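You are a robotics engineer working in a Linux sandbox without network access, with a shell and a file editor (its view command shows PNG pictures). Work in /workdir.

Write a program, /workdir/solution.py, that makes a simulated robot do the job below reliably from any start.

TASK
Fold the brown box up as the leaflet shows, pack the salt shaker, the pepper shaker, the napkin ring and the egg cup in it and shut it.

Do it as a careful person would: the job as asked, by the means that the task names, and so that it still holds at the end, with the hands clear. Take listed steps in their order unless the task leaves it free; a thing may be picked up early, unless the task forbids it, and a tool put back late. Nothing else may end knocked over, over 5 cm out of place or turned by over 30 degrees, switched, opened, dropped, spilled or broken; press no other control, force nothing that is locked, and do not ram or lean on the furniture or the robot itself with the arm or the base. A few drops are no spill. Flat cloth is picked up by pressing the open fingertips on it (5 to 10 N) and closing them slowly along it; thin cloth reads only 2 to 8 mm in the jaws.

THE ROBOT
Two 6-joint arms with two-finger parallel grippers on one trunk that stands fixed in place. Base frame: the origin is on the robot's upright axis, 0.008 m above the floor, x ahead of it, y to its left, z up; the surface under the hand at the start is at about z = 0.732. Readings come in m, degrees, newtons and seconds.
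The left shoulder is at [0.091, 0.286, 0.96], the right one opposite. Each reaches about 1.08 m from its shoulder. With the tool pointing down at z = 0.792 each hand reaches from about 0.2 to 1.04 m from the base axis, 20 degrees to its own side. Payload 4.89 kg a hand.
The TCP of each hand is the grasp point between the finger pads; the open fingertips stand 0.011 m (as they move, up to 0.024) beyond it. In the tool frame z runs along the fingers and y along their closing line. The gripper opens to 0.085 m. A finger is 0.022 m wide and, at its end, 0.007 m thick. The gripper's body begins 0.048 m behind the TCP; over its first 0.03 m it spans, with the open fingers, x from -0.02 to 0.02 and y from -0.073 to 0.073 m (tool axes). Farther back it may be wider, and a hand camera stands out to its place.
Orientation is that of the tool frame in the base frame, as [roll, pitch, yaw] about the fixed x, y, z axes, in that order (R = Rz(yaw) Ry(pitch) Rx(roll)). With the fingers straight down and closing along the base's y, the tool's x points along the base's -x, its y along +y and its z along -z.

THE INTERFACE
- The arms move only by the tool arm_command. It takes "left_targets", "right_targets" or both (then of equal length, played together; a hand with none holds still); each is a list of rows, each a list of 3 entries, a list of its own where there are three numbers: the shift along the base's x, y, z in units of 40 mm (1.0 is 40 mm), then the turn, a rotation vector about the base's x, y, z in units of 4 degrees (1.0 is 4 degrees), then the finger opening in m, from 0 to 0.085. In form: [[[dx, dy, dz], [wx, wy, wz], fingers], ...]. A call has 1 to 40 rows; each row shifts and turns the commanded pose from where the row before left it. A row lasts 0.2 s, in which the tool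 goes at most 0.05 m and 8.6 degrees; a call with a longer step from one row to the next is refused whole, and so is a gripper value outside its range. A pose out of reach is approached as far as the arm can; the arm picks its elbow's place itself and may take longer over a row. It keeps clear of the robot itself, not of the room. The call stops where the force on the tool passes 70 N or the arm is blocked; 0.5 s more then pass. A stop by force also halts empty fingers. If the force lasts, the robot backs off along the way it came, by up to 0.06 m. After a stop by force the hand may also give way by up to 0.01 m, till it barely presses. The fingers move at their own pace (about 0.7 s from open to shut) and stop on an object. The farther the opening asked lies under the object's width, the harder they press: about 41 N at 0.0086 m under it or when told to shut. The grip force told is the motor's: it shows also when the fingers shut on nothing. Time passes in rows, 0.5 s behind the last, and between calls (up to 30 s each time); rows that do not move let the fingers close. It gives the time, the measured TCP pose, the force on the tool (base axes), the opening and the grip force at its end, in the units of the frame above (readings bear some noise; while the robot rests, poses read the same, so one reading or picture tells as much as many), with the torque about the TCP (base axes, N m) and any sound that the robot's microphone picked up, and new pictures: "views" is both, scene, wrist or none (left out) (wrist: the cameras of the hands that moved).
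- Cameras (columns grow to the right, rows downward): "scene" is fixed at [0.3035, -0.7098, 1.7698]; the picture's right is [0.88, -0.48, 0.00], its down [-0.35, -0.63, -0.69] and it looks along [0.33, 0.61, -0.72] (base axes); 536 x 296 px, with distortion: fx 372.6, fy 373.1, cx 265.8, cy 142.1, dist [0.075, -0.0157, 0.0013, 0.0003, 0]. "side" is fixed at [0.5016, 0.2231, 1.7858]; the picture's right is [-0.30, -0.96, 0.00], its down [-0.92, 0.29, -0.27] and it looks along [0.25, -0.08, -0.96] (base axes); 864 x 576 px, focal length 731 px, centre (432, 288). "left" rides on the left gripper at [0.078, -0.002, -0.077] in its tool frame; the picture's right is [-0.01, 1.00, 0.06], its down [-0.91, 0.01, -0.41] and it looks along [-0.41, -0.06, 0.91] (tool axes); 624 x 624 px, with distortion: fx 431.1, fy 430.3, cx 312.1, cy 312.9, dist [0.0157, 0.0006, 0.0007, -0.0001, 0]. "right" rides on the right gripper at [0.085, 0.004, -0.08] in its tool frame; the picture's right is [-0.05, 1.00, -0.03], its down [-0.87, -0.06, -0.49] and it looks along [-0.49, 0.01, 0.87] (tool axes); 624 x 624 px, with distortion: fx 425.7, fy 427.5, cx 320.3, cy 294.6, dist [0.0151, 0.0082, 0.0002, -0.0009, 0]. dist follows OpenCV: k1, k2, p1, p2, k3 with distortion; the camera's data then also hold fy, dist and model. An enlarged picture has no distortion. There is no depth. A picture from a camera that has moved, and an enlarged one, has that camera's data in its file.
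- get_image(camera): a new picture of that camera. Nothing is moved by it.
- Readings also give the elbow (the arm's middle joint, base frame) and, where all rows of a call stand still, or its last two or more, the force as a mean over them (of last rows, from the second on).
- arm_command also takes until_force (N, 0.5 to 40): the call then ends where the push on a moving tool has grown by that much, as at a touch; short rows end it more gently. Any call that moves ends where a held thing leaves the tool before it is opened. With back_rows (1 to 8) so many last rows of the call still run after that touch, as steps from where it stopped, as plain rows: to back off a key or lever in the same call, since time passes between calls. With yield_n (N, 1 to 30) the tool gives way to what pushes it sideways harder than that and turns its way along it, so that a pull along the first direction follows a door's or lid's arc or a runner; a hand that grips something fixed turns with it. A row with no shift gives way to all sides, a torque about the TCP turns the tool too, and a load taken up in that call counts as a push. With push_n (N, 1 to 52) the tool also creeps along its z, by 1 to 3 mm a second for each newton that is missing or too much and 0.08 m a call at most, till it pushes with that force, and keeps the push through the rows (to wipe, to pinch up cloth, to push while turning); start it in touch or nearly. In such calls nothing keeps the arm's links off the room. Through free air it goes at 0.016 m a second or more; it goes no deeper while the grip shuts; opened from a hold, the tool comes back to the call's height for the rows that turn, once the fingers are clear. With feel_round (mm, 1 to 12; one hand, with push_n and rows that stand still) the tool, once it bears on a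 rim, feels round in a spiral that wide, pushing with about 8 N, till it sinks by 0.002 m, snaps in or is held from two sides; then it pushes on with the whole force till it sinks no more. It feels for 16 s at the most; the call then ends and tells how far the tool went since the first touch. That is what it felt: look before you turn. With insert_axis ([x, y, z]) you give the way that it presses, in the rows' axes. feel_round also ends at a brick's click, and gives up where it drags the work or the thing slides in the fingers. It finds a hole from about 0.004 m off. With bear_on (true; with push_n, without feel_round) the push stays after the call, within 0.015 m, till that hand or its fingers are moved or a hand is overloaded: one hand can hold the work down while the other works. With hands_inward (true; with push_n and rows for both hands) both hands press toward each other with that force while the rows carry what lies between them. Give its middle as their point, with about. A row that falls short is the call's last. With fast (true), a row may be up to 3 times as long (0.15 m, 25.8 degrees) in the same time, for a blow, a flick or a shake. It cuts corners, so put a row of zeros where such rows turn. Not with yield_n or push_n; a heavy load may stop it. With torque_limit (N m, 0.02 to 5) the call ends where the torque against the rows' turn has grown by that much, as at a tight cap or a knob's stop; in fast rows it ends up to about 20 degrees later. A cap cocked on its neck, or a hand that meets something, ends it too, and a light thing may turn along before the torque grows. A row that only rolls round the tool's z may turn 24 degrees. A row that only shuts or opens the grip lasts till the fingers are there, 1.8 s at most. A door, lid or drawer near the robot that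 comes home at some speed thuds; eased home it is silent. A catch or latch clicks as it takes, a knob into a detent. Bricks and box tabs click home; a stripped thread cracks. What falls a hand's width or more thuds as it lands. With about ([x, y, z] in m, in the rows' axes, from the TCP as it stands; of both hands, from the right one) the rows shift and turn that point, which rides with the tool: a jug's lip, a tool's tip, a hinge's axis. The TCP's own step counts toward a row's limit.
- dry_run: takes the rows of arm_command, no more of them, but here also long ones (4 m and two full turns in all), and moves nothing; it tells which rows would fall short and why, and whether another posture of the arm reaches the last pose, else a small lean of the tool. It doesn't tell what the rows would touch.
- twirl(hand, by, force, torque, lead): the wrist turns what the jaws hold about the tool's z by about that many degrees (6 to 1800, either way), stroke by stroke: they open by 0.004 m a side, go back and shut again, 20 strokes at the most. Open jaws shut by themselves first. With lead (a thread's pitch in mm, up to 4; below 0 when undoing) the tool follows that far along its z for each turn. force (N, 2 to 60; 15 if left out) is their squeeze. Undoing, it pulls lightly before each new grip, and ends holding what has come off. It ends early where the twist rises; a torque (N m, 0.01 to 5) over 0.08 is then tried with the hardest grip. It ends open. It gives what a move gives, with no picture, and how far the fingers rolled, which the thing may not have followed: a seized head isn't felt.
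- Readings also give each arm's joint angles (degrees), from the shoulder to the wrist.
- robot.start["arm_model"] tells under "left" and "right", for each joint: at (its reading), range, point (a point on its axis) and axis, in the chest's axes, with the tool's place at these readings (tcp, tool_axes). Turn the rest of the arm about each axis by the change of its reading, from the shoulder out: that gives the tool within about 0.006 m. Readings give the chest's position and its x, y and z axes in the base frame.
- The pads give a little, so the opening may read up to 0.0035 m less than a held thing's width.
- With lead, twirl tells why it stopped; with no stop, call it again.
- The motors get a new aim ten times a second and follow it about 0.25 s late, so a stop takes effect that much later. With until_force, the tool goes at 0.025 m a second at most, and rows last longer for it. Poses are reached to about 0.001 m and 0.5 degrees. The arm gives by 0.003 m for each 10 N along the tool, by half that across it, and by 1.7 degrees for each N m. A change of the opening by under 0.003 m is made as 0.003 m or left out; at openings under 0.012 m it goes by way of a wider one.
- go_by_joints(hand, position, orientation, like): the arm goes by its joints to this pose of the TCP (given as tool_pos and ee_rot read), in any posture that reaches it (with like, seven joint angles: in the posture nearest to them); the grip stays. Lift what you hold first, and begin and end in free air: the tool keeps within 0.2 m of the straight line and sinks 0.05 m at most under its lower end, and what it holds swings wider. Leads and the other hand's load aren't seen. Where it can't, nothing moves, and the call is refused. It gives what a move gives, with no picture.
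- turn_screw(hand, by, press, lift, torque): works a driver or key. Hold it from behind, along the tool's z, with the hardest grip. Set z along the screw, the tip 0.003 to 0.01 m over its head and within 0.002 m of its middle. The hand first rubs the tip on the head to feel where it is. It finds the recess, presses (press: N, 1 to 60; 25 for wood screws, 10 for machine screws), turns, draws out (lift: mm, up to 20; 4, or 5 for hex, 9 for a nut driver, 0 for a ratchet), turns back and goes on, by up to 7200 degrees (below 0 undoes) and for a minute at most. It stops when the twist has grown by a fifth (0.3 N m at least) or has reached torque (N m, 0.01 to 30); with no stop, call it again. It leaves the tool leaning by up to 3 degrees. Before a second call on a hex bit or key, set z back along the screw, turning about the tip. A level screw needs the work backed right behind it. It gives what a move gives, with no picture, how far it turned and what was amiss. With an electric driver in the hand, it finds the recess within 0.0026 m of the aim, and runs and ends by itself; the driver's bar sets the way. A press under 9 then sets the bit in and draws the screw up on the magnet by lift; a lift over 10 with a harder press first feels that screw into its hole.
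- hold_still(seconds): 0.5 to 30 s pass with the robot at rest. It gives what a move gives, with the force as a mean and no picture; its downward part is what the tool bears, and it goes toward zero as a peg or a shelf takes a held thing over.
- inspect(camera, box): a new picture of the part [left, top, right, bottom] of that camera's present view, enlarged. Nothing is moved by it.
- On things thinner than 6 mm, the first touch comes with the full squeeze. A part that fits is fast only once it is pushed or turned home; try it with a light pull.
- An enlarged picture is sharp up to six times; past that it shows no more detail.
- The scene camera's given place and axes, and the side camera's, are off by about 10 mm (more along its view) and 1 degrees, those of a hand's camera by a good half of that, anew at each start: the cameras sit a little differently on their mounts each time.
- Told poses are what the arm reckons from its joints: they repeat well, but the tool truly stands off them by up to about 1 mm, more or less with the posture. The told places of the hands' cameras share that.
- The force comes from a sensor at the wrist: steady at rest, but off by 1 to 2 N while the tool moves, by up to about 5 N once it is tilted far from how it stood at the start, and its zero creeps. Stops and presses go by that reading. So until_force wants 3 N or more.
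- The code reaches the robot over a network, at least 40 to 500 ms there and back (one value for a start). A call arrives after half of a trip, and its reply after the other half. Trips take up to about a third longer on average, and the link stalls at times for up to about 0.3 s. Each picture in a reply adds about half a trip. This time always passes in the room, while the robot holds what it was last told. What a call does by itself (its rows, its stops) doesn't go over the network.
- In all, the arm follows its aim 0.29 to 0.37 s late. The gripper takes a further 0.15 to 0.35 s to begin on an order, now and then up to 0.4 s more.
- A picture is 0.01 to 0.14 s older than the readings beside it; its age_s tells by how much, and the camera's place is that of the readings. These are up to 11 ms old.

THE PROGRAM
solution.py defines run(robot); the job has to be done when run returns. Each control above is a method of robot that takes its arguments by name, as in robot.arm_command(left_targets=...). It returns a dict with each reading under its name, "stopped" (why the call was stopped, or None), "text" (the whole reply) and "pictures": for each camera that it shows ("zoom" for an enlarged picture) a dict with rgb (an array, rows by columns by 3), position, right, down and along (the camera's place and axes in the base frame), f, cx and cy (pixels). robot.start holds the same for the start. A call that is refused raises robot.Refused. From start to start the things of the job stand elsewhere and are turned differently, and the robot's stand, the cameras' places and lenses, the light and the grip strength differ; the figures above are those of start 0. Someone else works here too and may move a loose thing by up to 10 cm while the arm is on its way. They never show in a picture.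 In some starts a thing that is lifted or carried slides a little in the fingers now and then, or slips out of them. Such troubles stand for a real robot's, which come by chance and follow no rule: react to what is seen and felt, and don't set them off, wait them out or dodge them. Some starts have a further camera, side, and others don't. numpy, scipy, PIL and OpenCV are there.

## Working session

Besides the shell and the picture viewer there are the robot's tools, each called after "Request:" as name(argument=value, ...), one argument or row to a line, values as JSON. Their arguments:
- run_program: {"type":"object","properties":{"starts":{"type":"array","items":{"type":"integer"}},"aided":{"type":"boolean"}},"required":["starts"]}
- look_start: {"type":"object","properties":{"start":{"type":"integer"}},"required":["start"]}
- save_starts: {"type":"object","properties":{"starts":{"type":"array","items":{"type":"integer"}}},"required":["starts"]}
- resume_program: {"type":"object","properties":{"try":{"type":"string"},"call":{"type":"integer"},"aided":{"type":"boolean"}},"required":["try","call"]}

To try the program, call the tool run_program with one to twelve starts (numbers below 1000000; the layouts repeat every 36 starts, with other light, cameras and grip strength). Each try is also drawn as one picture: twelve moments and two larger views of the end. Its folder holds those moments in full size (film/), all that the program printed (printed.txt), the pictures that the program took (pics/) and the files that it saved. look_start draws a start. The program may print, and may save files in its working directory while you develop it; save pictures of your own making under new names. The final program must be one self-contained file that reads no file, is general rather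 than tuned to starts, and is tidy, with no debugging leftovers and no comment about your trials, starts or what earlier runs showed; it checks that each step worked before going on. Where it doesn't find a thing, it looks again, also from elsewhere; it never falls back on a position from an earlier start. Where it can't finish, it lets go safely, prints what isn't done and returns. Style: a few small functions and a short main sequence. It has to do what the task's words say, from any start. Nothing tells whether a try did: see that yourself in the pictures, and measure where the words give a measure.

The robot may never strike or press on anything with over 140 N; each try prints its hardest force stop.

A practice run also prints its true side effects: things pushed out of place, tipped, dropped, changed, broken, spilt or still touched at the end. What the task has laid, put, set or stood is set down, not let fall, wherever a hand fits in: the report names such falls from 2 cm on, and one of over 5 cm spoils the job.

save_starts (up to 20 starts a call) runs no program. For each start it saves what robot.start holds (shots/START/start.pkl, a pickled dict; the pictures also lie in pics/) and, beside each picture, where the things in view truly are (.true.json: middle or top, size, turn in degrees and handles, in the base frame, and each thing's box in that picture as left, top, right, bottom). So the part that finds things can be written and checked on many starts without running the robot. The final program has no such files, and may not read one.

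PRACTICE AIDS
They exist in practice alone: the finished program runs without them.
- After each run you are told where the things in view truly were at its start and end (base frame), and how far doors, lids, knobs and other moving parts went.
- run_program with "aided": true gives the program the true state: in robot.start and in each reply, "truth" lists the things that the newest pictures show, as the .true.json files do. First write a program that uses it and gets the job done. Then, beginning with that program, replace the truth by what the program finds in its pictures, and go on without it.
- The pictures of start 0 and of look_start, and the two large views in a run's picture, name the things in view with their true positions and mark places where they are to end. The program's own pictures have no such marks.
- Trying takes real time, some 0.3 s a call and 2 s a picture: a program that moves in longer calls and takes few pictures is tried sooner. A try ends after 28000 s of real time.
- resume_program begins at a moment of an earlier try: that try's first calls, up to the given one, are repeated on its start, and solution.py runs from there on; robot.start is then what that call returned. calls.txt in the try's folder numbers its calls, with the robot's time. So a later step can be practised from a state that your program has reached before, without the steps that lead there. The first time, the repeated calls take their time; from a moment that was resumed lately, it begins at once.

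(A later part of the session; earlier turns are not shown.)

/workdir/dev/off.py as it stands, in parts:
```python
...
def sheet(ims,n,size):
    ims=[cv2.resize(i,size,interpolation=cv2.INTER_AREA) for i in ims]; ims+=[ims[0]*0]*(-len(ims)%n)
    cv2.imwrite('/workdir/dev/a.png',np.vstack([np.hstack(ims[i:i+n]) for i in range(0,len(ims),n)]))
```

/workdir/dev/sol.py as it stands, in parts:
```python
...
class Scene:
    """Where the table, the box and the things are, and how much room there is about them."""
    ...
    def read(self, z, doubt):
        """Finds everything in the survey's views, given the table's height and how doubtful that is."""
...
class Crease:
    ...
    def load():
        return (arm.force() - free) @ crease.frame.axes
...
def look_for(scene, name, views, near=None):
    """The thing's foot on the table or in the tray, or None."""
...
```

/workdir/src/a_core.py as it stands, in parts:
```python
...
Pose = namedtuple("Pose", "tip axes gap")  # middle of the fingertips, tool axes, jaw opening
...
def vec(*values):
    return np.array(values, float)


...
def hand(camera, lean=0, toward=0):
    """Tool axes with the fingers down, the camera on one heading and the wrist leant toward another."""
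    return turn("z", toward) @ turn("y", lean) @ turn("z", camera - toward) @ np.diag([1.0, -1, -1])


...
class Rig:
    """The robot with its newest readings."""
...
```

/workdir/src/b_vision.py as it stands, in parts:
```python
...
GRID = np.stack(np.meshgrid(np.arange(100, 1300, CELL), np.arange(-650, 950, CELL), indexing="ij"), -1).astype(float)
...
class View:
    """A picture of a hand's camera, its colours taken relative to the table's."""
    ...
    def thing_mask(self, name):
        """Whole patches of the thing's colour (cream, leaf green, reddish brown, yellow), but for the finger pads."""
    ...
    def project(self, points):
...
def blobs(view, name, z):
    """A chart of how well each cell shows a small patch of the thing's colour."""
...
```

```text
truly, at the start (base frame, m): brown box middle [0.737, -0.01, 0.751], turned 79.0 degrees; salt shaker middle [0.749, 0.35, 0.77], turned -28.0 degrees; brown box inside top [0.735, -0.01, 0.753], turned 79.0 degrees; pepper shaker middle [0.748, 0.23, 0.77], turned 117.0 degrees; napkin ring middle [0.836, 0.213, 0.763], turned -23.0 degrees; egg cup middle [0.627, 0.295, 0.768], turned 173.0 degrees; brown box left back ear middle [0.603, -0.104, 0.751], turned to 0.0 degrees (shut 90.0, open 0.0); brown box left lid wing middle [0.495, -0.071, 0.751], turned to 0.0 degrees (shut 90.0, open 0.0); brown box back wall middle [0.626, 0.012, 0.751], turned to -0.0 degrees (shut 90.0, open 0.0); brown box lid middle [0.52, 0.034, 0.751], turned to 0.0 degrees (shut 90.0, open 0.0); brown box left side middle [0.713, -0.126, 0.751], turned to 0.0 degrees (shut 90.0, open 0.0); brown box lid flap middle [0.418, 0.054, 0.751], turned to 0.0 degrees (shut 90.0, open 0.0); brown box right lid wing middle [0.538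, 0.14, 0.751], turned to 0.0 degrees (shut 90.0, open 0.0); brown box right back ear middle [0.65, 0.128, 0.751], turned to 0.0 degrees (shut 90.0, open 0.0); brown box right side middle [0.76, 0.106, 0.751], turned to 0.0 degrees (shut 90.0, open 0.0); brown box left front ear middle [0.824, -0.148, 0.751], turned to -0.0 degrees (shut 90.0, open 0.0)
truly, at the end (base frame, m): brown box middle [0.573, 0.001, 0.751], turned 87.0 degrees; salt shaker middle [0.593, -0.034, 0.773], turned -68.0 degrees; brown box inside top [0.571, 0.001, 0.753], turned 87.0 degrees; pepper shaker middle [0.598, 0.035, 0.773], turned 157.0 degrees; napkin ring middle [0.531, -0.03, 0.766], turned 6.0 degrees; egg cup middle [0.536, 0.036, 0.771], turned -156.0 degrees; brown box left lid wing middle [0.565, -0.084, 0.783], turned to 95.8 degrees (shut 90.0, open 0.0); brown box right lid wing middle [0.573, 0.086, 0.783], turned to 96.2 degrees (shut 90.0, open 0.0); brown box left side middle [0.569, -0.091, 0.778], turned to 89.4 degrees (shut 90.0, open 0.0); brown box right side middle [0.577, 0.092, 0.778], turned to 90.3 degrees (shut 90.0, open 0.0); brown box lid middle [0.566, 0.001, 0.803], turned to 93.0 degrees (shut 90.0, open 0.0); brown box right back ear middle [0.492, 0.067, 0.778], turned to 89.5 degrees (shut 90.0, open 0.0); brown box left back ear middle [0.487, -0.058, 0.778], turned to 89.6 degrees (shut 90.0, open 0.0); brown box wall top middle [0.656, -0.003, 0.805], turned to 79.2 degrees (shut 90.0, open 0.0); brown box left front ear middle [0.653, -0.065, 0.778], turned to 89.6 degrees (shut 90.0, open 0.0); brown box back wall middle [0.485, 0.005, 0.778], turned to 87.7 degrees (shut 90.0, open 0.0)
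truly, parts that move: brown box left back ear turns from 90 (shut) to 0 (open) degrees: 0 at the start, -41 to 145.2 on the way, 89.6 at the end; brown box left lid wing turns from 90 (shut) to 0 (open) degrees: 0 at the start, 0 to 161.5 on the way, 95.8 at the end; brown box back wall turns from 90 (shut) to 0 (open) degrees: -0 at the start, -1.5 to 90.5 on the way, 87.7 at the end; brown box lid turns from 90 (shut) to 0 (open) degrees: 0 at the start, -1.9 to 93 on the way, 93 at the end; brown box left side turns from 90 (shut) to 0 (open) degrees: 0 at the start, 0 to 149.9 on the way, 89.4 at the end; brown box lid flap turns from 90 (shut) to 0 (open) degrees: 0 at the start, 0 to 100.6 on the way, 86.8 at the end; brown box right lid wing turns from 90 (shut) to 0 (open) degrees: 0 at the start, 0 to 161.5 on the way, 96.2 at the end; brown box right back ear turns from 90 (shut) to 0 (open) degrees: 0 at the start, -37.8 to 147.9 on the way, 89.5 at the end

start 8092: the program ran to its end; ended at 832 s after 399 calls; force stops 0; side effects: none; picture: runs/045_start8092/film.png
truly, at the start (base frame, m): brown box middle [0.624, 0.052, 0.743], turned 169.0 degrees; salt shaker middle [0.595, 0.341, 0.761], turned -135.0 degrees; brown box inside top [0.624, 0.05, 0.745], turned 169.0 degrees; pepper shaker middle [0.714, 0.292, 0.761], turned 70.0 degrees; napkin ring middle [0.799, 0.351, 0.755], turned -37.0 degrees; egg cup middle [0.884, 0.268, 0.761], turned 129.0 degrees; brown box back wall middle [0.603, -0.059, 0.743], turned to -0.0 degrees (shut 90.0, open 0.0); brown box right back ear middle [0.488, -0.037, 0.743], turned to 0.0 degrees (shut 90.0, open 0.0); brown box lid middle [0.584, -0.166, 0.743], turned to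 0.0 degrees (shut 90.0, open 0.0); brown box right lid wing middle [0.477, -0.149, 0.743], turned to 0.0 degrees (shut 90.0, open 0.0); brown box right side middle [0.508, 0.074, 0.743], turned to 0.0 degrees (shut 90.0, open 0.0); brown box left back ear middle [0.72, -0.08, 0.743], turned to 0.0 degrees (shut 90.0, open 0.0); brown box right front ear middle [0.529, 0.184, 0.743], turned to -0.0 degrees (shut 90.0, open 0.0); brown box left lid wing middle [0.689, -0.189, 0.743], turned to 0.0 degrees (shut 90.0, open 0.0); brown box lid flap middle [0.564, -0.267, 0.743], turned to 0.0 degrees (shut 90.0, open 0.0); brown box left side middle [0.74, 0.03, 0.743], turned to 0.0 degrees (shut 90.0, open 0.0)
truly, at the end (base frame, m): brown box middle [0.562, -0.001, 0.743], turned 87.0 degrees; salt shaker middle [0.581, -0.037, 0.764], turned -95.0 degrees; brown box inside top [0.56, -0.001, 0.745], turned 87.0 degrees; pepper shaker middle [0.585, 0.034, 0.764], turned 111.0 degrees; napkin ring middle [0.52, -0.034, 0.758], turned 18.0 degrees; egg cup middle [0.523, 0.036, 0.764], turned 123.0 degrees; brown box left lid wing middle [0.553, -0.086, 0.775], turned to 95.3 degrees (shut 90.0, open 0.0); brown box right lid wing middle [0.563, 0.084, 0.775], turned to 96.5 degrees (shut 90.0, open 0.0); brown box left side middle [0.557, -0.093, 0.77], turned to 89.4 degrees (shut 90.0, open 0.0); brown box right side middle [0.567, 0.09, 0.77], turned to 90.2 degrees (shut 90.0, open 0.0); brown box right back ear middle [0.482, 0.066, 0.77], turned to 89.5 degrees (shut 90.0, open 0.0); brown box lid middle [0.555, -0.001, 0.795], turned to 93.0 degrees (shut 90.0, open 0.0); brown box left back ear middle [0.475, -0.059, 0.77], turned to 89.7 degrees (shut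 90.0, open 0.0); brown box back wall middle [0.474, 0.004, 0.77], turned to 87.7 degrees (shut 90.0, open 0.0); brown box left front ear middle [0.642, -0.068, 0.77], turned to 89.6 degrees (shut 90.0, open 0.0); brown box wall top middle [0.645, -0.005, 0.797], turned to 79.0 degrees (shut 90.0, open 0.0)
truly, parts that move: brown box back wall turns from 90 (shut) to 0 (open) degrees: -0 at the start, -1.1 to 90.5 on the way, 87.7 at the end; brown box right back ear turns from 90 (shut) to 0 (open) degrees: 0 at the start, -33.4 to 145.8 on the way, 89.5 at the end; brown box lid turns from 90 (shut) to 0 (open) degrees: 0 at the start, -1.8 to 93 on the way, 93 at the end; brown box right lid wing turns from 90 (shut) to 0 (open) degrees: 0 at the start, 0 to 162.1 on the way, 96.5 at the end; brown box right side turns from 90 (shut) to 0 (open) degrees: 0 at the start, 0 to 148.1 on the way, 90.2 at the end; brown box left back ear turns from 90 (shut) to 0 (open) degrees: 0 at the start, -35.1 to 146.7 on the way, 89.7 at the end; brown box right front ear turns from 90 (shut) to 0 (open) degrees: -0 at the start, -33.5 to 145.2 on the way, 89.6 at the end; brown box left lid wing turns from 90 (shut) to 0 (open) degrees: 0 at the start, 0 to 160.4 on the way, 95.3 at the end

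start 9105: the program ran to its end; ended at 877 s after 404 calls; force stops 0; side effects: none; picture: runs/045_start9105/film.png
truly, at the start (base frame, m): brown box middle [0.663, -0.038, 0.735], turned 146.0 degrees; salt shaker middle [0.698, 0.286, 0.754], turned -14.0 degrees; brown box inside top [0.663, -0.04, 0.736], turned 146.0 degrees; pepper shaker middle [0.617, 0.36, 0.754], turned 43.0 degrees; napkin ring middle [0.811, 0.317, 0.747], turned -162.0 degrees; egg cup middle [0.775, 0.203, 0.754], turned 161.0 degrees; brown box right back ear middle [0.503, -0.067, 0.735], turned to 0.0 degrees (shut 90.0, open 0.0); brown box back wall middle [0.601, -0.133, 0.735], turned to -0.0 degrees (shut 90.0, open 0.0); brown box right side middle [0.565, 0.027, 0.735], turned to 0.0 degrees (shut 90.0, open 0.0); brown box right lid wing middle [0.45, -0.166, 0.735], turned to 0.0 degrees (shut 90.0, open 0.0); brown box lid middle [0.541, -0.223, 0.735], turned to 0.0 degrees (shut 90.0, open 0.0); brown box left back ear middle [0.7, -0.197, 0.735], turned to 0.0 degrees (shut 90.0, open 0.0); brown box right front ear middle [0.627, 0.121, 0.735], turned to -0.0 degrees (shut 90.0, open 0.0); brown box left side middle [0.762, -0.103, 0.735], turned to 0.0 degrees (shut 90.0, open 0.0); brown box front wall middle [0.726, 0.056, 0.735], turned to -0.0 degrees (shut 90.0, open 0.0); brown box left lid wing middle [0.629, -0.285, 0.735], turned to 0.0 degrees (shut 90.0, open 0.0)
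truly, at the end (base frame, m): brown box middle [0.57, -0.01, 0.735], turned 87.0 degrees; salt shaker middle [0.528, 0.028, 0.757], turned 16.0 degrees; brown box inside top [0.568, -0.01, 0.736], turned 87.0 degrees; pepper shaker middle [0.594, 0.022, 0.757], turned 67.0 degrees; napkin ring middle [0.593, -0.045, 0.75], turned -12.0 degrees; egg cup middle [0.525, -0.041, 0.757], turned 121.0 degrees; brown box left lid wing middle [0.561, -0.094, 0.766], turned to 96.0 degrees (shut 90.0, open 0.0); brown box right lid wing middle [0.571, 0.075, 0.766], turned to 96.4 degrees (shut 90.0, open 0.0); brown box left side middle [0.564, -0.101, 0.761], turned to 89.4 degrees (shut 90.0, open 0.0); brown box right side middle [0.575, 0.082, 0.761], turned to 89.8 degrees (shut 90.0, open 0.0); brown box lid middle [0.563, -0.009, 0.786], turned to 93.2 degrees (shut 90.0, open 0.0); brown box right back ear middle [0.49, 0.057, 0.761], turned to 89.5 degrees (shut 90.0, open 0.0); brown box left back ear middle [0.483, -0.067, 0.762], turned to 89.5 degrees (shut 90.0, open 0.0); brown box left front ear middle [0.649, -0.077, 0.762], turned to 89.6 degrees (shut 90.0, open 0.0); brown box wall top middle [0.653, -0.015, 0.788], turned to 87.2 degrees (shut 90.0, open 0.0); brown box back wall middle [0.482, -0.004, 0.761], turned to 87.7 degrees (shut 90.0, open 0.0)
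truly, parts that move: brown box right back ear turns from 90 (shut) to 0 (open) degrees: 0 at the start, -40.4 to 145.5 on the way, 89.5 at the end; brown box back wall turns from 90 (shut) to 0 (open) degrees: -0 at the start, -1.2 to 90.5 on the way, 87.7 at the end; brown box right side turns from 90 (shut) to 0 (open) degrees: 0 at the start, 0 to 149.7 on the way, 89.8 at the end; brown box right lid wing turns from 90 (shut) to 0 (open) degrees: 0 at the start, 0 to 162 on the way, 96.4 at the end; brown box lid turns from 90 (shut) to 0 (open) degrees: 0 at the start, -1.7 to 93.2 on the way, 93.2 at the end; brown box left back ear turns from 90 (shut) to 0 (open) degrees: 0 at the start, -35.5 to 145.8 on the way, 89.5 at the end; brown box right front ear turns from 90 (shut) to 0 (open) degrees: -0 at the start, -40.4 to 142.7 on the way, 89.6 at the end; brown box left side turns from 90 (shut) to 0 (open) degrees: 0 at the start, 0 to 148.5 on the way, 89.4 at the end

start 10118: the program ran to its end; ended at 986 s after 390 calls; force stops 0; side effects: none; picture: runs/045_start10118/film.png
truly, at the start (base frame, m): brown box middle [0.631, 0.138, 0.749], turned 143.0 degrees; salt shaker middle [0.893, 0.407, 0.766], turned 119.0 degrees; brown box inside top [0.63, 0.137, 0.751], turned 143.0 degrees; pepper shaker middle [0.784, 0.363, 0.766], turned 79.0 degrees; napkin ring middle [0.535, 0.353, 0.763], turned 81.0 degrees; egg cup middle [0.749, 0.489, 0.767], turned -112.0 degrees; brown box back wall middle [0.563, 0.048, 0.749], turned to -0.0 degrees (shut 90.0, open 0.0); brown box lid middle [0.499, -0.039, 0.749], turned to 0.0 degrees (shut 90.0, open 0.0); brown box right back ear middle [0.469, 0.119, 0.749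], turned to 0.0 degrees (shut 90.0, open 0.0); brown box left back ear middle [0.658, -0.022, 0.749], turned to 0.0 degrees (shut 90.0, open 0.0); brown box right lid wing middle [0.41, 0.023, 0.749], turned to 0.0 degrees (shut 90.0, open 0.0); brown box left lid wing middle [0.583, -0.106, 0.749], turned to 0.0 degrees (shut 90.0, open 0.0); brown box right side middle [0.536, 0.209, 0.749], turned to 0.0 degrees (shut 90.0, open 0.0); brown box left side middle [0.726, 0.068, 0.749], turned to 0.0 degrees (shut 90.0, open 0.0); brown box lid flap middle [0.437, -0.122, 0.749], turned to 0.0 degrees (shut 90.0, open 0.0); brown box front wall middle [0.699, 0.229, 0.749], turned to -0.0 degrees (shut 90.0, open 0.0)
truly, at the end (base frame, m): brown box middle [0.568, 0.011, 0.749], turned 87.0 degrees; salt shaker middle [0.591, 0.045, 0.769], turned 134.0 degrees; brown box inside top [0.566, 0.011, 0.751], turned 87.0 degrees; pepper shaker middle [0.588, -0.025, 0.769], turned 118.0 degrees; napkin ring middle [0.526, -0.023, 0.766], turned 110.0 degrees; egg cup middle [0.531, 0.049, 0.77], turned -92.0 degrees; brown box left lid wing middle [0.559, -0.073, 0.781], turned to 96.1 degrees (shut 90.0, open 0.0); brown box right lid wing middle [0.569, 0.096, 0.781], turned to 96.1 degrees (shut 90.0, open 0.0); brown box left side middle [0.562, -0.08, 0.776], turned to 89.3 degrees (shut 90.0, open 0.0); brown box right side middle [0.573, 0.103, 0.776], turned to 90.0 degrees (shut 90.0, open 0.0); brown box lid middle [0.561, 0.012, 0.802], turned to 92.7 degrees (shut 90.0, open 0.0); brown box right back ear middle [0.488, 0.078, 0.776], turned to 89.5 degrees (shut 90.0, open 0.0); brown box left back ear middle [0.481, -0.046, 0.776], turned to 89.7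 degrees (shut 90.0, open 0.0); brown box wall top middle [0.651, 0.006, 0.803], turned to 79.0 degrees (shut 90.0, open 0.0); brown box left front ear middle [0.647, -0.056, 0.776], turned to 89.6 degrees (shut 90.0, open 0.0); brown box back wall middle [0.48, 0.016, 0.776], turned to 87.7 degrees (shut 90.0, open 0.0)
truly, parts that move: brown box back wall turns from 90 (shut) to 0 (open) degrees: -0 at the start, -1 to 90.5 on the way, 87.7 at the end; brown box lid turns from 90 (shut) to 0 (open) degrees: 0 at the start, -1.8 to 92.7 on the way, 92.7 at the end; brown box right back ear turns from 90 (shut) to 0 (open) degrees: 0 at the start, -33.6 to 147.1 on the way, 89.5 at the end; brown box left back ear turns from 90 (shut) to 0 (open) degrees: 0 at the start, -41 to 145.8 on the way, 89.7 at the end; brown box right lid wing turns from 90 (shut) to 0 (open) degrees: 0 at the start, 0 to 161.4 on the way, 96.1 at the end; brown box left lid wing turns from 90 (shut) to 0 (open) degrees: 0 at the start, 0 to 162.1 on the way, 96.1 at the end; brown box right side turns from 90 (shut) to 0 (open) degrees: 0 at the start, 0 to 148.1 on the way, 90 at the end; brown box left side turns from 90 (shut) to 0 (open) degrees: 0 at the start, 0 to 149.9 on the way, 89.3 at the end

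start 11131: the program ran to its end; ended at 973 s after 508 calls; force stops 0; side effects: none; picture: runs/045_start11131/film.png
truly, at the start (base frame, m): brown box middle [0.784, -0.114, 0.741], turned 159.0 degrees; salt shaker middle [0.598, 0.16, 0.758], turned 77.0 degrees; brown box inside top [0.784, -0.115, 0.742], turned 159.0 degrees; pepper shaker middle [0.787, 0.12, 0.758], turned -67.0 degrees; napkin ring middle [0.738, 0.335, 0.753], turned 117.0 degrees; egg cup middle [0.782, 0.286, 0.759], turned 126.0 degrees; brown box right back ear middle [0.634, -0.177, 0.741], turned to 0.0 degrees (shut 90.0, open 0.0); brown box right lid wing middle [0.604, -0.286, 0.741], turned to 0.0 degrees (shut 90.0, open 0.0); brown box right side middle [0.674, -0.072, 0.741], turned to 0.0 degrees (shut 90.0, open 0.0); brown box right front ear middle [0.714, 0.033, 0.741], turned to -0.0 degrees (shut 90.0, open 0.0); brown box back wall middle [0.744, -0.22, 0.741], turned to -0.0 degrees (shut 90.0, open 0.0); brown box lid middle [0.706, -0.321, 0.741], turned to 0.0 degrees (shut 90.0, open 0.0); brown box lid flap middle [0.67, -0.418, 0.741], turned to 0.0 degrees (shut 90.0, open 0.0); brown box inner wall middle [0.845, 0.048, 0.741], turned to -0.0 degrees (shut 90.0, open 0.0); brown box wall top middle [0.835, 0.02, 0.741], turned to -0.0 degrees (shut 90.0, open 0.0)
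truly, at the end (base frame, m): brown box middle [0.555, -0.038, 0.741], turned 87.0 degrees; salt shaker middle [0.575, -0.072, 0.761], turned 116.0 degrees; brown box inside top [0.554, -0.038, 0.742], turned 87.0 degrees; pepper shaker middle [0.579, -0.002, 0.761], turned -29.0 degrees; napkin ring middle [0.506, -0.08, 0.756], turned -158.0 degrees; egg cup middle [0.518, 0.0, 0.762], turned 175.0 degrees; brown box left lid wing middle [0.547, -0.123, 0.772], turned to 95.5 degrees (shut 90.0, open 0.0); brown box right lid wing middle [0.556, 0.047, 0.772], turned to 95.1 degrees (shut 90.0, open 0.0); brown box left side middle [0.55, -0.13, 0.767], turned to 89.4 degrees (shut 90.0, open 0.0); brown box right side middle [0.56, 0.053, 0.767], turned to 90.5 degrees (shut 90.0, open 0.0); brown box lid middle [0.548, -0.038, 0.793], turned to 93.1 degrees (shut 90.0, open 0.0); brown box left back ear middle [0.469, -0.096, 0.768], turned to 89.6 degrees (shut 90.0, open 0.0); brown box wall top middle [0.639, -0.043, 0.794], turned to 80.7 degrees (shut 90.0, open 0.0); brown box left front ear middle [0.635, -0.105, 0.768], turned to 89.6 degrees (shut 90.0, open 0.0); brown box back wall middle [0.468, -0.034, 0.767], turned to 87.7 degrees (shut 90.0, open 0.0); brown box right front ear middle [0.642, 0.019, 0.767], turned to 89.6 degrees (shut 90.0, open 0.0)
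truly, parts that move: brown box right back ear turns from 90 (shut) to 0 (open) degrees: 0 at the start, -34.1 to 146.6 on the way, 89.5 at the end; brown box right lid wing turns from 90 (shut) to 0 (open) degrees: 0 at the start, 0 to 159.7 on the way, 95.1 at the end; brown box right side turns from 90 (shut) to 0 (open) degrees: 0 at the start, 0 to 148.2 on the way, 90.5 at the end; brown box right front ear turns from 90 (shut) to 0 (open) degrees: -0 at the start, -34.2 to 144 on the way, 89.6 at the end; brown box back wall turns from 90 (shut) to 0 (open) degrees: -0 at the start, -1.5 to 90.5 on the way, 87.7 at the end; brown box lid turns from 90 (shut) to 0 (open) degrees: 0 at the start, -1.8 to 93.1 on the way, 93.1 at the end; brown box lid flap turns from 90 (shut) to 0 (open) degrees: 0 at the start, 0 to 100.8 on the way, 86.7 at the end; brown box inner wall turns from 90 (shut) to 0 (open) degrees: -0 at the start, -0 to 123.3 on the way, 98.4 at the end

start 12144: the program ran to its end; ended at 932 s after 485 calls; force stops 0; side effects: none; picture: runs/045_start12144/film.png
truly, at the start (base frame, m): brown box middle [0.643, 0.268, 0.734], turned 82.0 degrees; salt shaker middle [0.886, 0.399, 0.752], turned 173.0 degrees; brown box inside top [0.642, 0.269, 0.735], turned 82.0 degrees; pepper shaker middle [0.48, 0.486, 0.752], turned 95.0 degrees; napkin ring middle [0.747, 0.481, 0.747], turned 11.0 degrees; egg cup middle [0.657, 0.507, 0.752], turned -58.0 degrees; brown box right lid wing middle [0.436, 0.406, 0.734], turned to 0.0 degrees (shut 90.0, open 0.0); brown box lid flap middle [0.322, 0.313, 0.734], turned to -0.0 degrees (shut 90.0, open 0.0); brown box lid middle [0.424, 0.299, 0.734], turned to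 0.0 degrees (shut 90.0, open 0.0); brown box left side middle [0.627, 0.151, 0.734], turned to 0.0 degrees (shut 90.0, open 0.0); brown box left back ear middle [0.516, 0.167, 0.734], turned to 0.0 degrees (shut 90.0, open 0.0); brown box right back ear middle [0.548, 0.401, 0.734], turned to 0.0 degrees (shut 90.0, open 0.0); brown box back wall middle [0.531, 0.284, 0.734], turned to -0.0 degrees (shut 90.0, open 0.0); brown box left front ear middle [0.739, 0.136, 0.734], turned to -0.0 degrees (shut 90.0, open 0.0); brown box left lid wing middle [0.406, 0.193, 0.734], turned to 0.0 degrees (shut 90.0, open 0.0); brown box front wall middle [0.756, 0.253, 0.734], turned to -0.0 degrees (shut 90.0, open 0.0)
truly, at the end (base frame, m): brown box middle [0.558, 0.01, 0.734], turned 89.0 degrees; salt shaker middle [0.576, -0.023, 0.755], turned 158.0 degrees; brown box inside top [0.556, 0.01, 0.735], turned 89.0 degrees; pepper shaker middle [0.582, 0.046, 0.755], turned -172.0 degrees; napkin ring middle [0.747, 0.481, 0.747], turned 11.0 degrees; egg cup middle [0.657, 0.507, 0.752], turned -58.0 degrees; brown box right lid wing middle [0.357, 0.099, 0.811], turned to 97.7 degrees (shut 90.0, open 0.0); brown box left lid wing middle [0.353, -0.07, 0.811], turned to 96.6 degrees (shut 90.0, open 0.0); brown box right side middle [0.56, 0.102, 0.76], turned to 90.3 degrees (shut 90.0, open 0.0); brown box left side middle [0.556, -0.082, 0.76], turned to 88.7 degrees (shut 90.0, open 0.0); brown box right back ear middle [0.474, 0.074, 0.76], turned to 86.7 degrees (shut 90.0, open 0.0); brown box left back ear middle [0.472, -0.051, 0.761], turned to 86.5 degrees (shut 90.0, open 0.0); brown box wall top middle [0.641, 0.009, 0.788], turned to 79.1 degrees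 (shut 90.0, open 0.0); brown box lid flap middle [0.273, 0.016, 0.847], turned to 57.5 degrees (shut 90.0, open 0.0); brown box left front ear middle [0.64, -0.054, 0.761], turned to 89.6 degrees (shut 90.0, open 0.0); brown box right front ear middle [0.643, 0.071, 0.76], turned to 89.6 degrees (shut 90.0, open 0.0)
truly, parts that move: brown box right lid wing turns from 90 (shut) to 0 (open) degrees: 0 at the start, 0 to 163.4 on the way, 97.7 at the end; brown box lid flap turns from 90 (shut) to 0 (open) degrees: -0 at the start, -0 to 100.8 on the way, 57.5 at the end; brown box lid turns from 90 (shut) to 0 (open) degrees: 0 at the start, -1.1 to 4.8 on the way, -1.1 at the end; brown box left side turns from 90 (shut) to 0 (open) degrees: 0 at the start, 0 to 147.3 on the way, 88.7 at the end; brown box left back ear turns from 90 (shut) to 0 (open) degrees: 0 at the start, -30 to 147.6 on the way, 86.5 at the end; brown box right back ear turns from 90 (shut) to 0 (open) degrees: 0 at the start, -36.9 to 147.6 on the way, 86.7 at the end; brown box back wall turns from 90 (shut) to 0 (open) degrees: -0 at the start, -1.2 to 85 on the way, 26.2 at the end; brown box left front ear turns from 90 (shut) to 0 (open) degrees: -0 at the start, -30.1 to 144.1 on the way, 89.6 at the end
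Stopped: the napkin ring could not be packed. Not done: packing, shutting the box.
```

```bash
cd /workdir && cp solution.py dev/solution_045.py; ls runs/045_start12144 runs/045_start12144/pics | head -20; sed -n 330,350p runs/045_start12144/calls.txt | cut -c1-150; cat dev/t17.py; cat runs/045_start12144/pics/001*json
```

```text
runs/045_start12144:
calls.txt
film
film.png
pics
printed.txt
solution.py

runs/045_start12144/pics:
000_left.json
000_left.png
000_right.json
000_right.png
000_scene.json
000_scene.png
000_side.json
000_side.png
001_left.json
001_left.png
002_right.json
330 708.4 s arm_command
331 710.6 s arm_command
332 710.7 s get_image
333 710.9 s get_image
334 713.0 s arm_command
335 714.0 s arm_command
336 715.4 s arm_command
337 716.8 s arm_command
338 720.2 s arm_command
339 720.3 s get_image
340 720.6 s get_image
341 724.7 s arm_command
342 724.8 s get_image
343 725.1 s get_image
344 728.5 s arm_command
345 728.7 s get_image
346 728.9 s get_image
347 731.6 s arm_command
348 731.7 s get_image
349 732.0 s get_image
350 736.6 s arm_command
from off import *
import sol
from multiprocessing import Pool
# evaluates look_for as used in pick and in the tray check
SET=eval(sys.argv[1]); NAMES=[k for k in THINGS if k[0] in sys.argv[2]]
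def job(f):
    R,rig,view,z=opened(f); sc=rig.scene; out=[]; seen=set()
    for i,r in enumerate(R):
        if r[0]!='get_image' or 'pack' not in r[3]: continue
        b=r[4]['brown box']; sc.box=Frame(b['centre'][0]*1000,b['centre'][1]*1000,z,b['yaw']-90)
        for k in NAMES:
            c=np.array(r[4][k]['centre'])*1000
            if 'pick' in r[3]:
                p=np.array(R[i-1][2]['left_tool_pos'])*1000
                if np.linalg.norm(c[:2]-p[:2])>30 or p[2]<z+55: continue
                key=(k,'pick',round(p[2]/20),*np.round(c[:2]/10)); I=[i]; near=c
            elif 'look_down' in r[3] and r[1]['camera']=='left' and depth_in_tray(sc.box,c)>0:
                key=(k,'tray',i); I=[i,i+1]; near=sc.box.origin
                if sum(q[:2]==key[:2] for q in seen)>2: continue
            else: continue
            if key in seen: continue
            seen.add(key); V=[view(j) for j in I]
            for n,t in enumerate(SET):
                if t: sol.RT[:]=t
                p=look_for(sc,k,V,near); B=[blobs(v,k,z+THINGS[k]) for v in V]; d=np.linalg.norm(GRID-c[:2],axis=-1)
                if k[0]=='n': B=[b*(blobs(v,'egg cup',z+20)<.15) for b,v in zip(B,V)]
                out.append((n,k,key[1],f[9:]+':%d'%i,-1 if p is None else np.linalg.norm((p-c)[:2]),np.max(B,0)[d<12].max(),(np.max(B,0)*sc.open)[(d>35)&(d<130)].max()))
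    return out
F=[f.split('/')[-1] for f in sorted(glob.glob('../runs/04[2-9]*')+glob.glob('../runs/039*'))+['036_start12','036_start28']]
O=sum(Pool(8).map(job,F),[])
for n,t in enumerate(SET):
  for k in NAMES:
    for kind in('pick','tray'):
        o=[x for x in O if x[:3]==(n,k,kind)]
        print(t,k[:4],kind,len(o),'bad',' '.join('%s=%d'%x[3:5] for x in o if not 0<=x[4]<8),'| true',*['%d'%(100*v) for v in sorted(x[5] for x in o)[:4]],'| false',*['%d'%(100*v) for v in sorted(x[6] for x in o)[-4:]])
{"position": [0.2407, 0.4634, 1.0416], "right": [0.0276, 0.9994, 0.0212], "down": [0.9256, -0.0336, 0.3769], "along": [0.3774, 0.0093, -0.926], "f": 479.5, "cx": 321.6, "cy": 313.6, "fy": 479.0, "dist": [-0.0298, 0.0367, -0.001, -0.0018, 0], "model": "radial", "age_s": 0.039}
```

```bash
cd /workdir/dev && python - <<'E'
from off import *
def pics(f,a,b):
    C=[int(l.split()[0]) for l in open(f'../runs/{f}/calls.txt') if 'get_image' in l]
    P=sorted(p for p in glob.glob(f'../runs/{f}/pics/*.png') if '/000_' not in p)
    print(len(C),len(P))
    return [(c,p) for c,p in zip(C,P) if a<=c<=b and 'left' in p]
A=pics('045_start12144',318,356); B=pics('045_start11131',340,400)
print([c for c,p in A],[c for c,p in B])
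ims=[]
for c,p in A[:8]+B[:8]:
    i=cv2.imread(p); cv2.putText(i,str(c),(10,40),0,1.3,(0,0,255),3); ims.append(i)
sheet(ims,4,(360,360))
E
```

```text
96 96
114 114
[320, 325, 327, 332, 339, 342, 345, 348, 351, 356] [341, 346, 348, 353, 356, 359, 362, 365, 370, 372, 377, 380, 383, 386, 389, 394, 396]
```

View /workdir/dev/a.png

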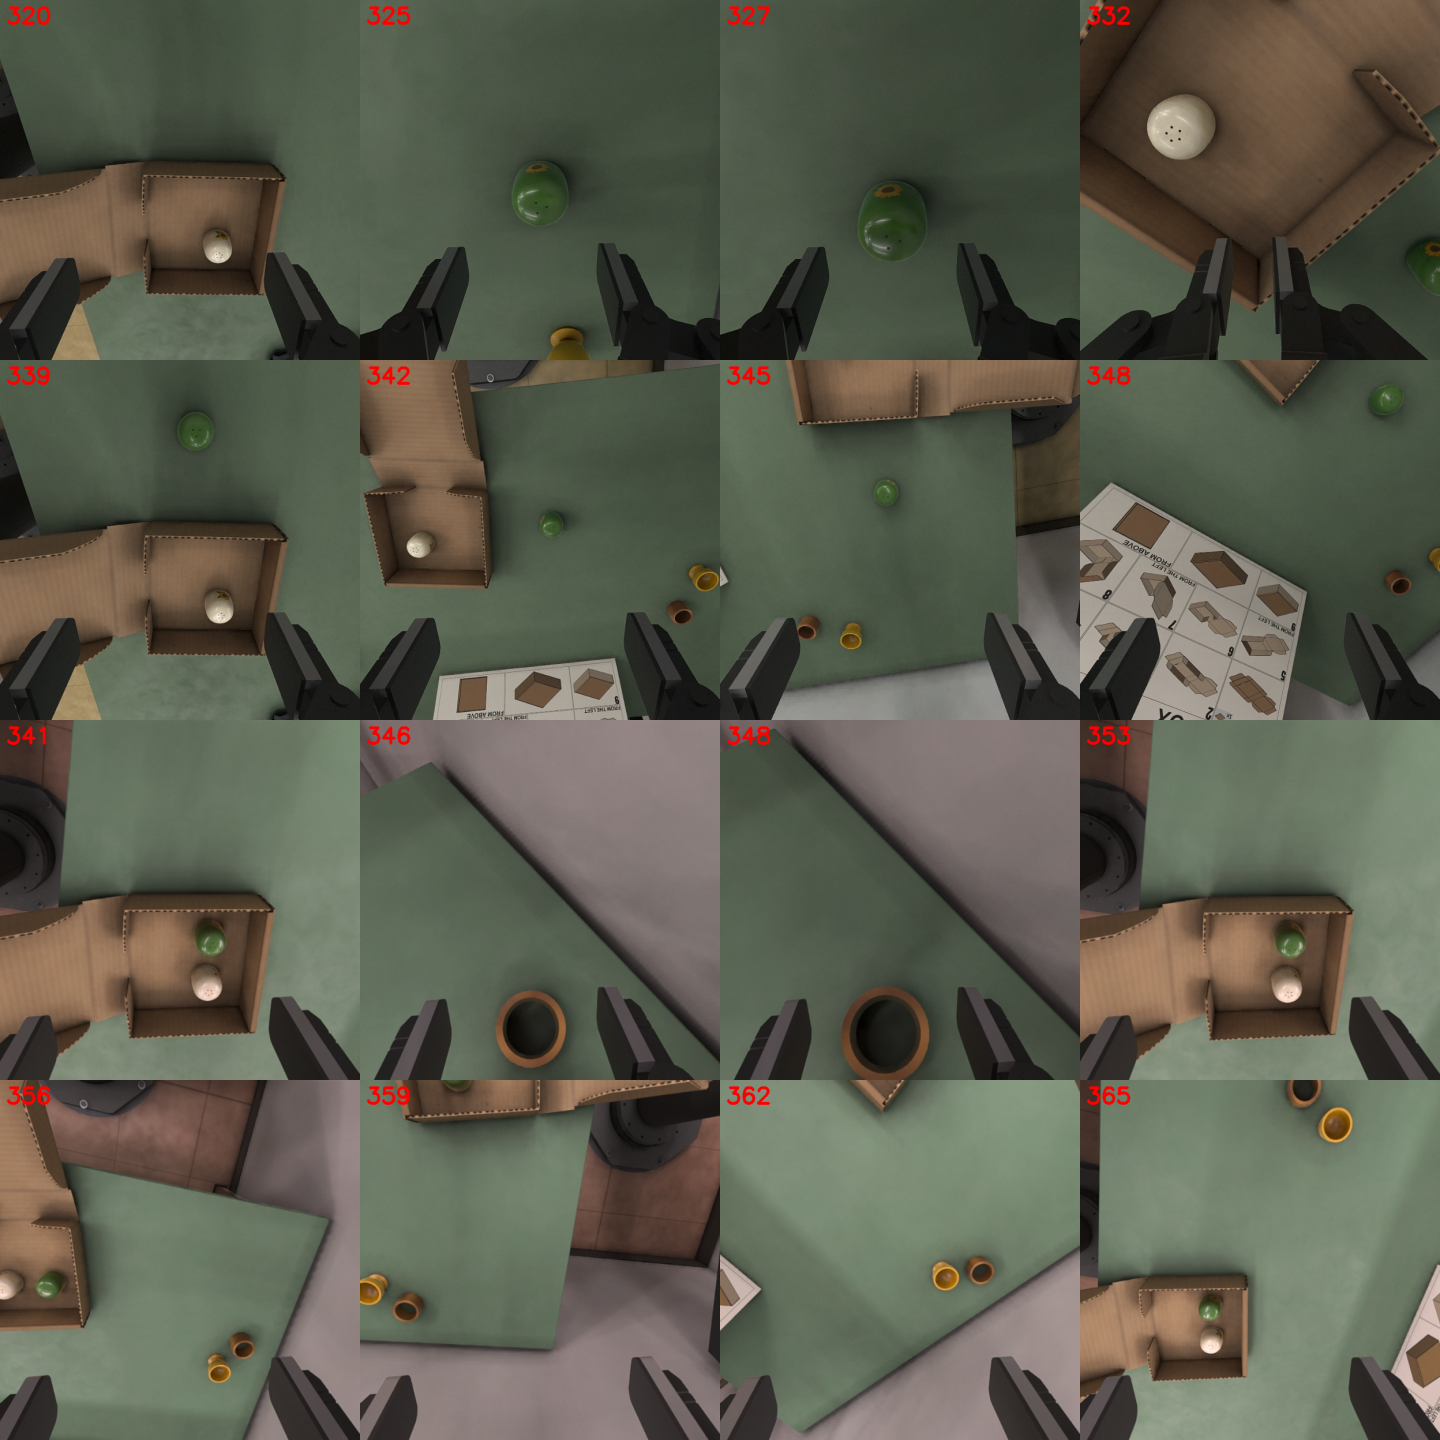

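```bash
cd /workdir/dev && cat > un.py <<'E'
# views of an unaided run (no replies.pkl)
from off import *
import json
class U:
    def __init__(s,f):
        s.f=f; C=[int(l.split()[0]) for l in open(f'../runs/{f}/calls.txt') if 'get_image' in l]
        P=sorted(p for p in glob.glob(f'../runs/{f}/pics/*.png') if '/000_' not in p); s.P=dict(zip(C,P)); s.C=C
        st={h+k:v for h in('left','right') for k,v in(('_tool_pos',[0,0,0]),('_ee_rot',[0,0,0]),('_width',.085))}
        s.rig=Rig(types.SimpleNamespace(start=st)); s.rel={}
        for c in C[:2]:
            h,p,A,x=s.pic(s.P[c]); sd=1 if h=='left' else -1; s.rel[h]=(A.T@(vec(420,190*sd,1120)-x),A.T@hand(180))
        sc=s.sc=Scene.__new__(Scene); sc.views=[s.view(f'../runs/{f}/pics/000_{h}.png') for h in('left','right')]+[s.view(c) for c in C[:8]]; sc.read(740,10)
    def pic(s,f):
        p=json.load(open(f[:-3]+'json')); p['rgb']=cv2.imread(f)[...,::-1]
        return f.split('_')[-1][:-4],p,np.array([p[k] for k in('right','down','along')]).T,np.array(p['position'])*1000
    def view(s,c,gap=85):
        h,p,A,x=s.pic(s.P.get(c,c)); v=View(getattr(s.rig,h),p); v.pose=Pose(x+A@s.rel[h][0],A@s.rel[h][1],gap); v.c=c; return v
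def show(v,name):
    i=v.picture['rgb'][...,::-1].copy(); m=v.thing_mask(name); i[m>0]=(255,0,255); cv2.putText(i,str(v.c)[-12:],(10,40),0,1.3,(0,0,255),3); return i
E
python - <<'E'
from un import *
u=U('045_start12144'); sc=u.sc; print(sc.things,[a.card_red for a in u.rig.arms],sc.box.origin)
print([c for c in u.C if c>355 and 'left' in u.P[c]])
V=sc.views+[u.view(c) for c in u.C if 339<=c<=352]
c=vec(747,481,753); z=sc.box.origin[2]
for v in V:
    px=v.project(c).astype(int)
    if (px>25).all() and (px<600).all():
        col=v.colour[:,px[1]-25:px[1]+25,px[0]-25:px[0]+25].reshape(3,-1); col=col[:,col[0]>.3]
        d=np.linalg.norm(GRID-c[:2],axis=-1)<12
        print(v.c,v.arm.name,px,col.shape[1],col.size and np.percentile(col,[15,50,85],axis=1).T.round(2).tolist(),blobs(v,'napkin ring',z+20)[d].max().round(2),blobs(v,'egg cup',z+20)[d].max().round(2))
print(look_for(sc,'napkin ring',V[10:]))
sheet([show(u.view(c),'napkin ring') for c in [339,340,342,343,345,346,351,352]+[c for c in u.C if c>368 and 'left' in u.P[c]][:4]],4,(330,330))
E
```

```text
{'salt shaker': array([885.4, 393.5, 730.7]), 'pepper shaker': array([478.2, 484.5, 730.7]), 'napkin ring': array([746.3, 477.6, 730.7]), 'egg cup': array([655.9, 504.2, 730.7])} [np.float32(0.3546762), np.float32(0.38724518)] [644.2 267.9 730.7]
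[356, 358, 362, 370, 375, 380, 385, 387, 393, 398, 400, 406, 411, 413, 419, 424, 426, 432, 437, 439, 445, 450, 455, 460, 462, 468, 473, 475, 481]
4 left [551 467] 1261 [[0.43, 0.54, 0.62], [-0.31, -0.28, -0.16], [-1.53, -0.89, -0.44]] 0.6 -0.01
7 left [119 471] 217 [[0.35, 0.47, 0.55], [-0.27, -0.2, -0.09], [-0.91, -0.85, -0.76]] 0.03 -0.01
10 left [530 415] 1323 [[0.43, 0.52, 0.6], [-0.31, -0.26, -0.13], [-1.52, -0.76, -0.47]] 0.56 -0.0
342 left [557 440] 1305 [[0.44, 0.53, 0.62], [-0.3, -0.26, -0.15], [-1.4, -0.74, -0.28]] 0.6 -0.01
345 left [151 468] 1254 [[0.43, 0.52, 0.6], [-0.3, -0.25, -0.14], [-1.19, -0.62, -0.23]] 0.56 -0.01
348 left [554 388] 1359 [[0.43, 0.52, 0.61], [-0.32, -0.26, -0.14], [-1.41, -0.66, -0.41]] 0.56 0.0
[644.5  50.4 730.7]
```

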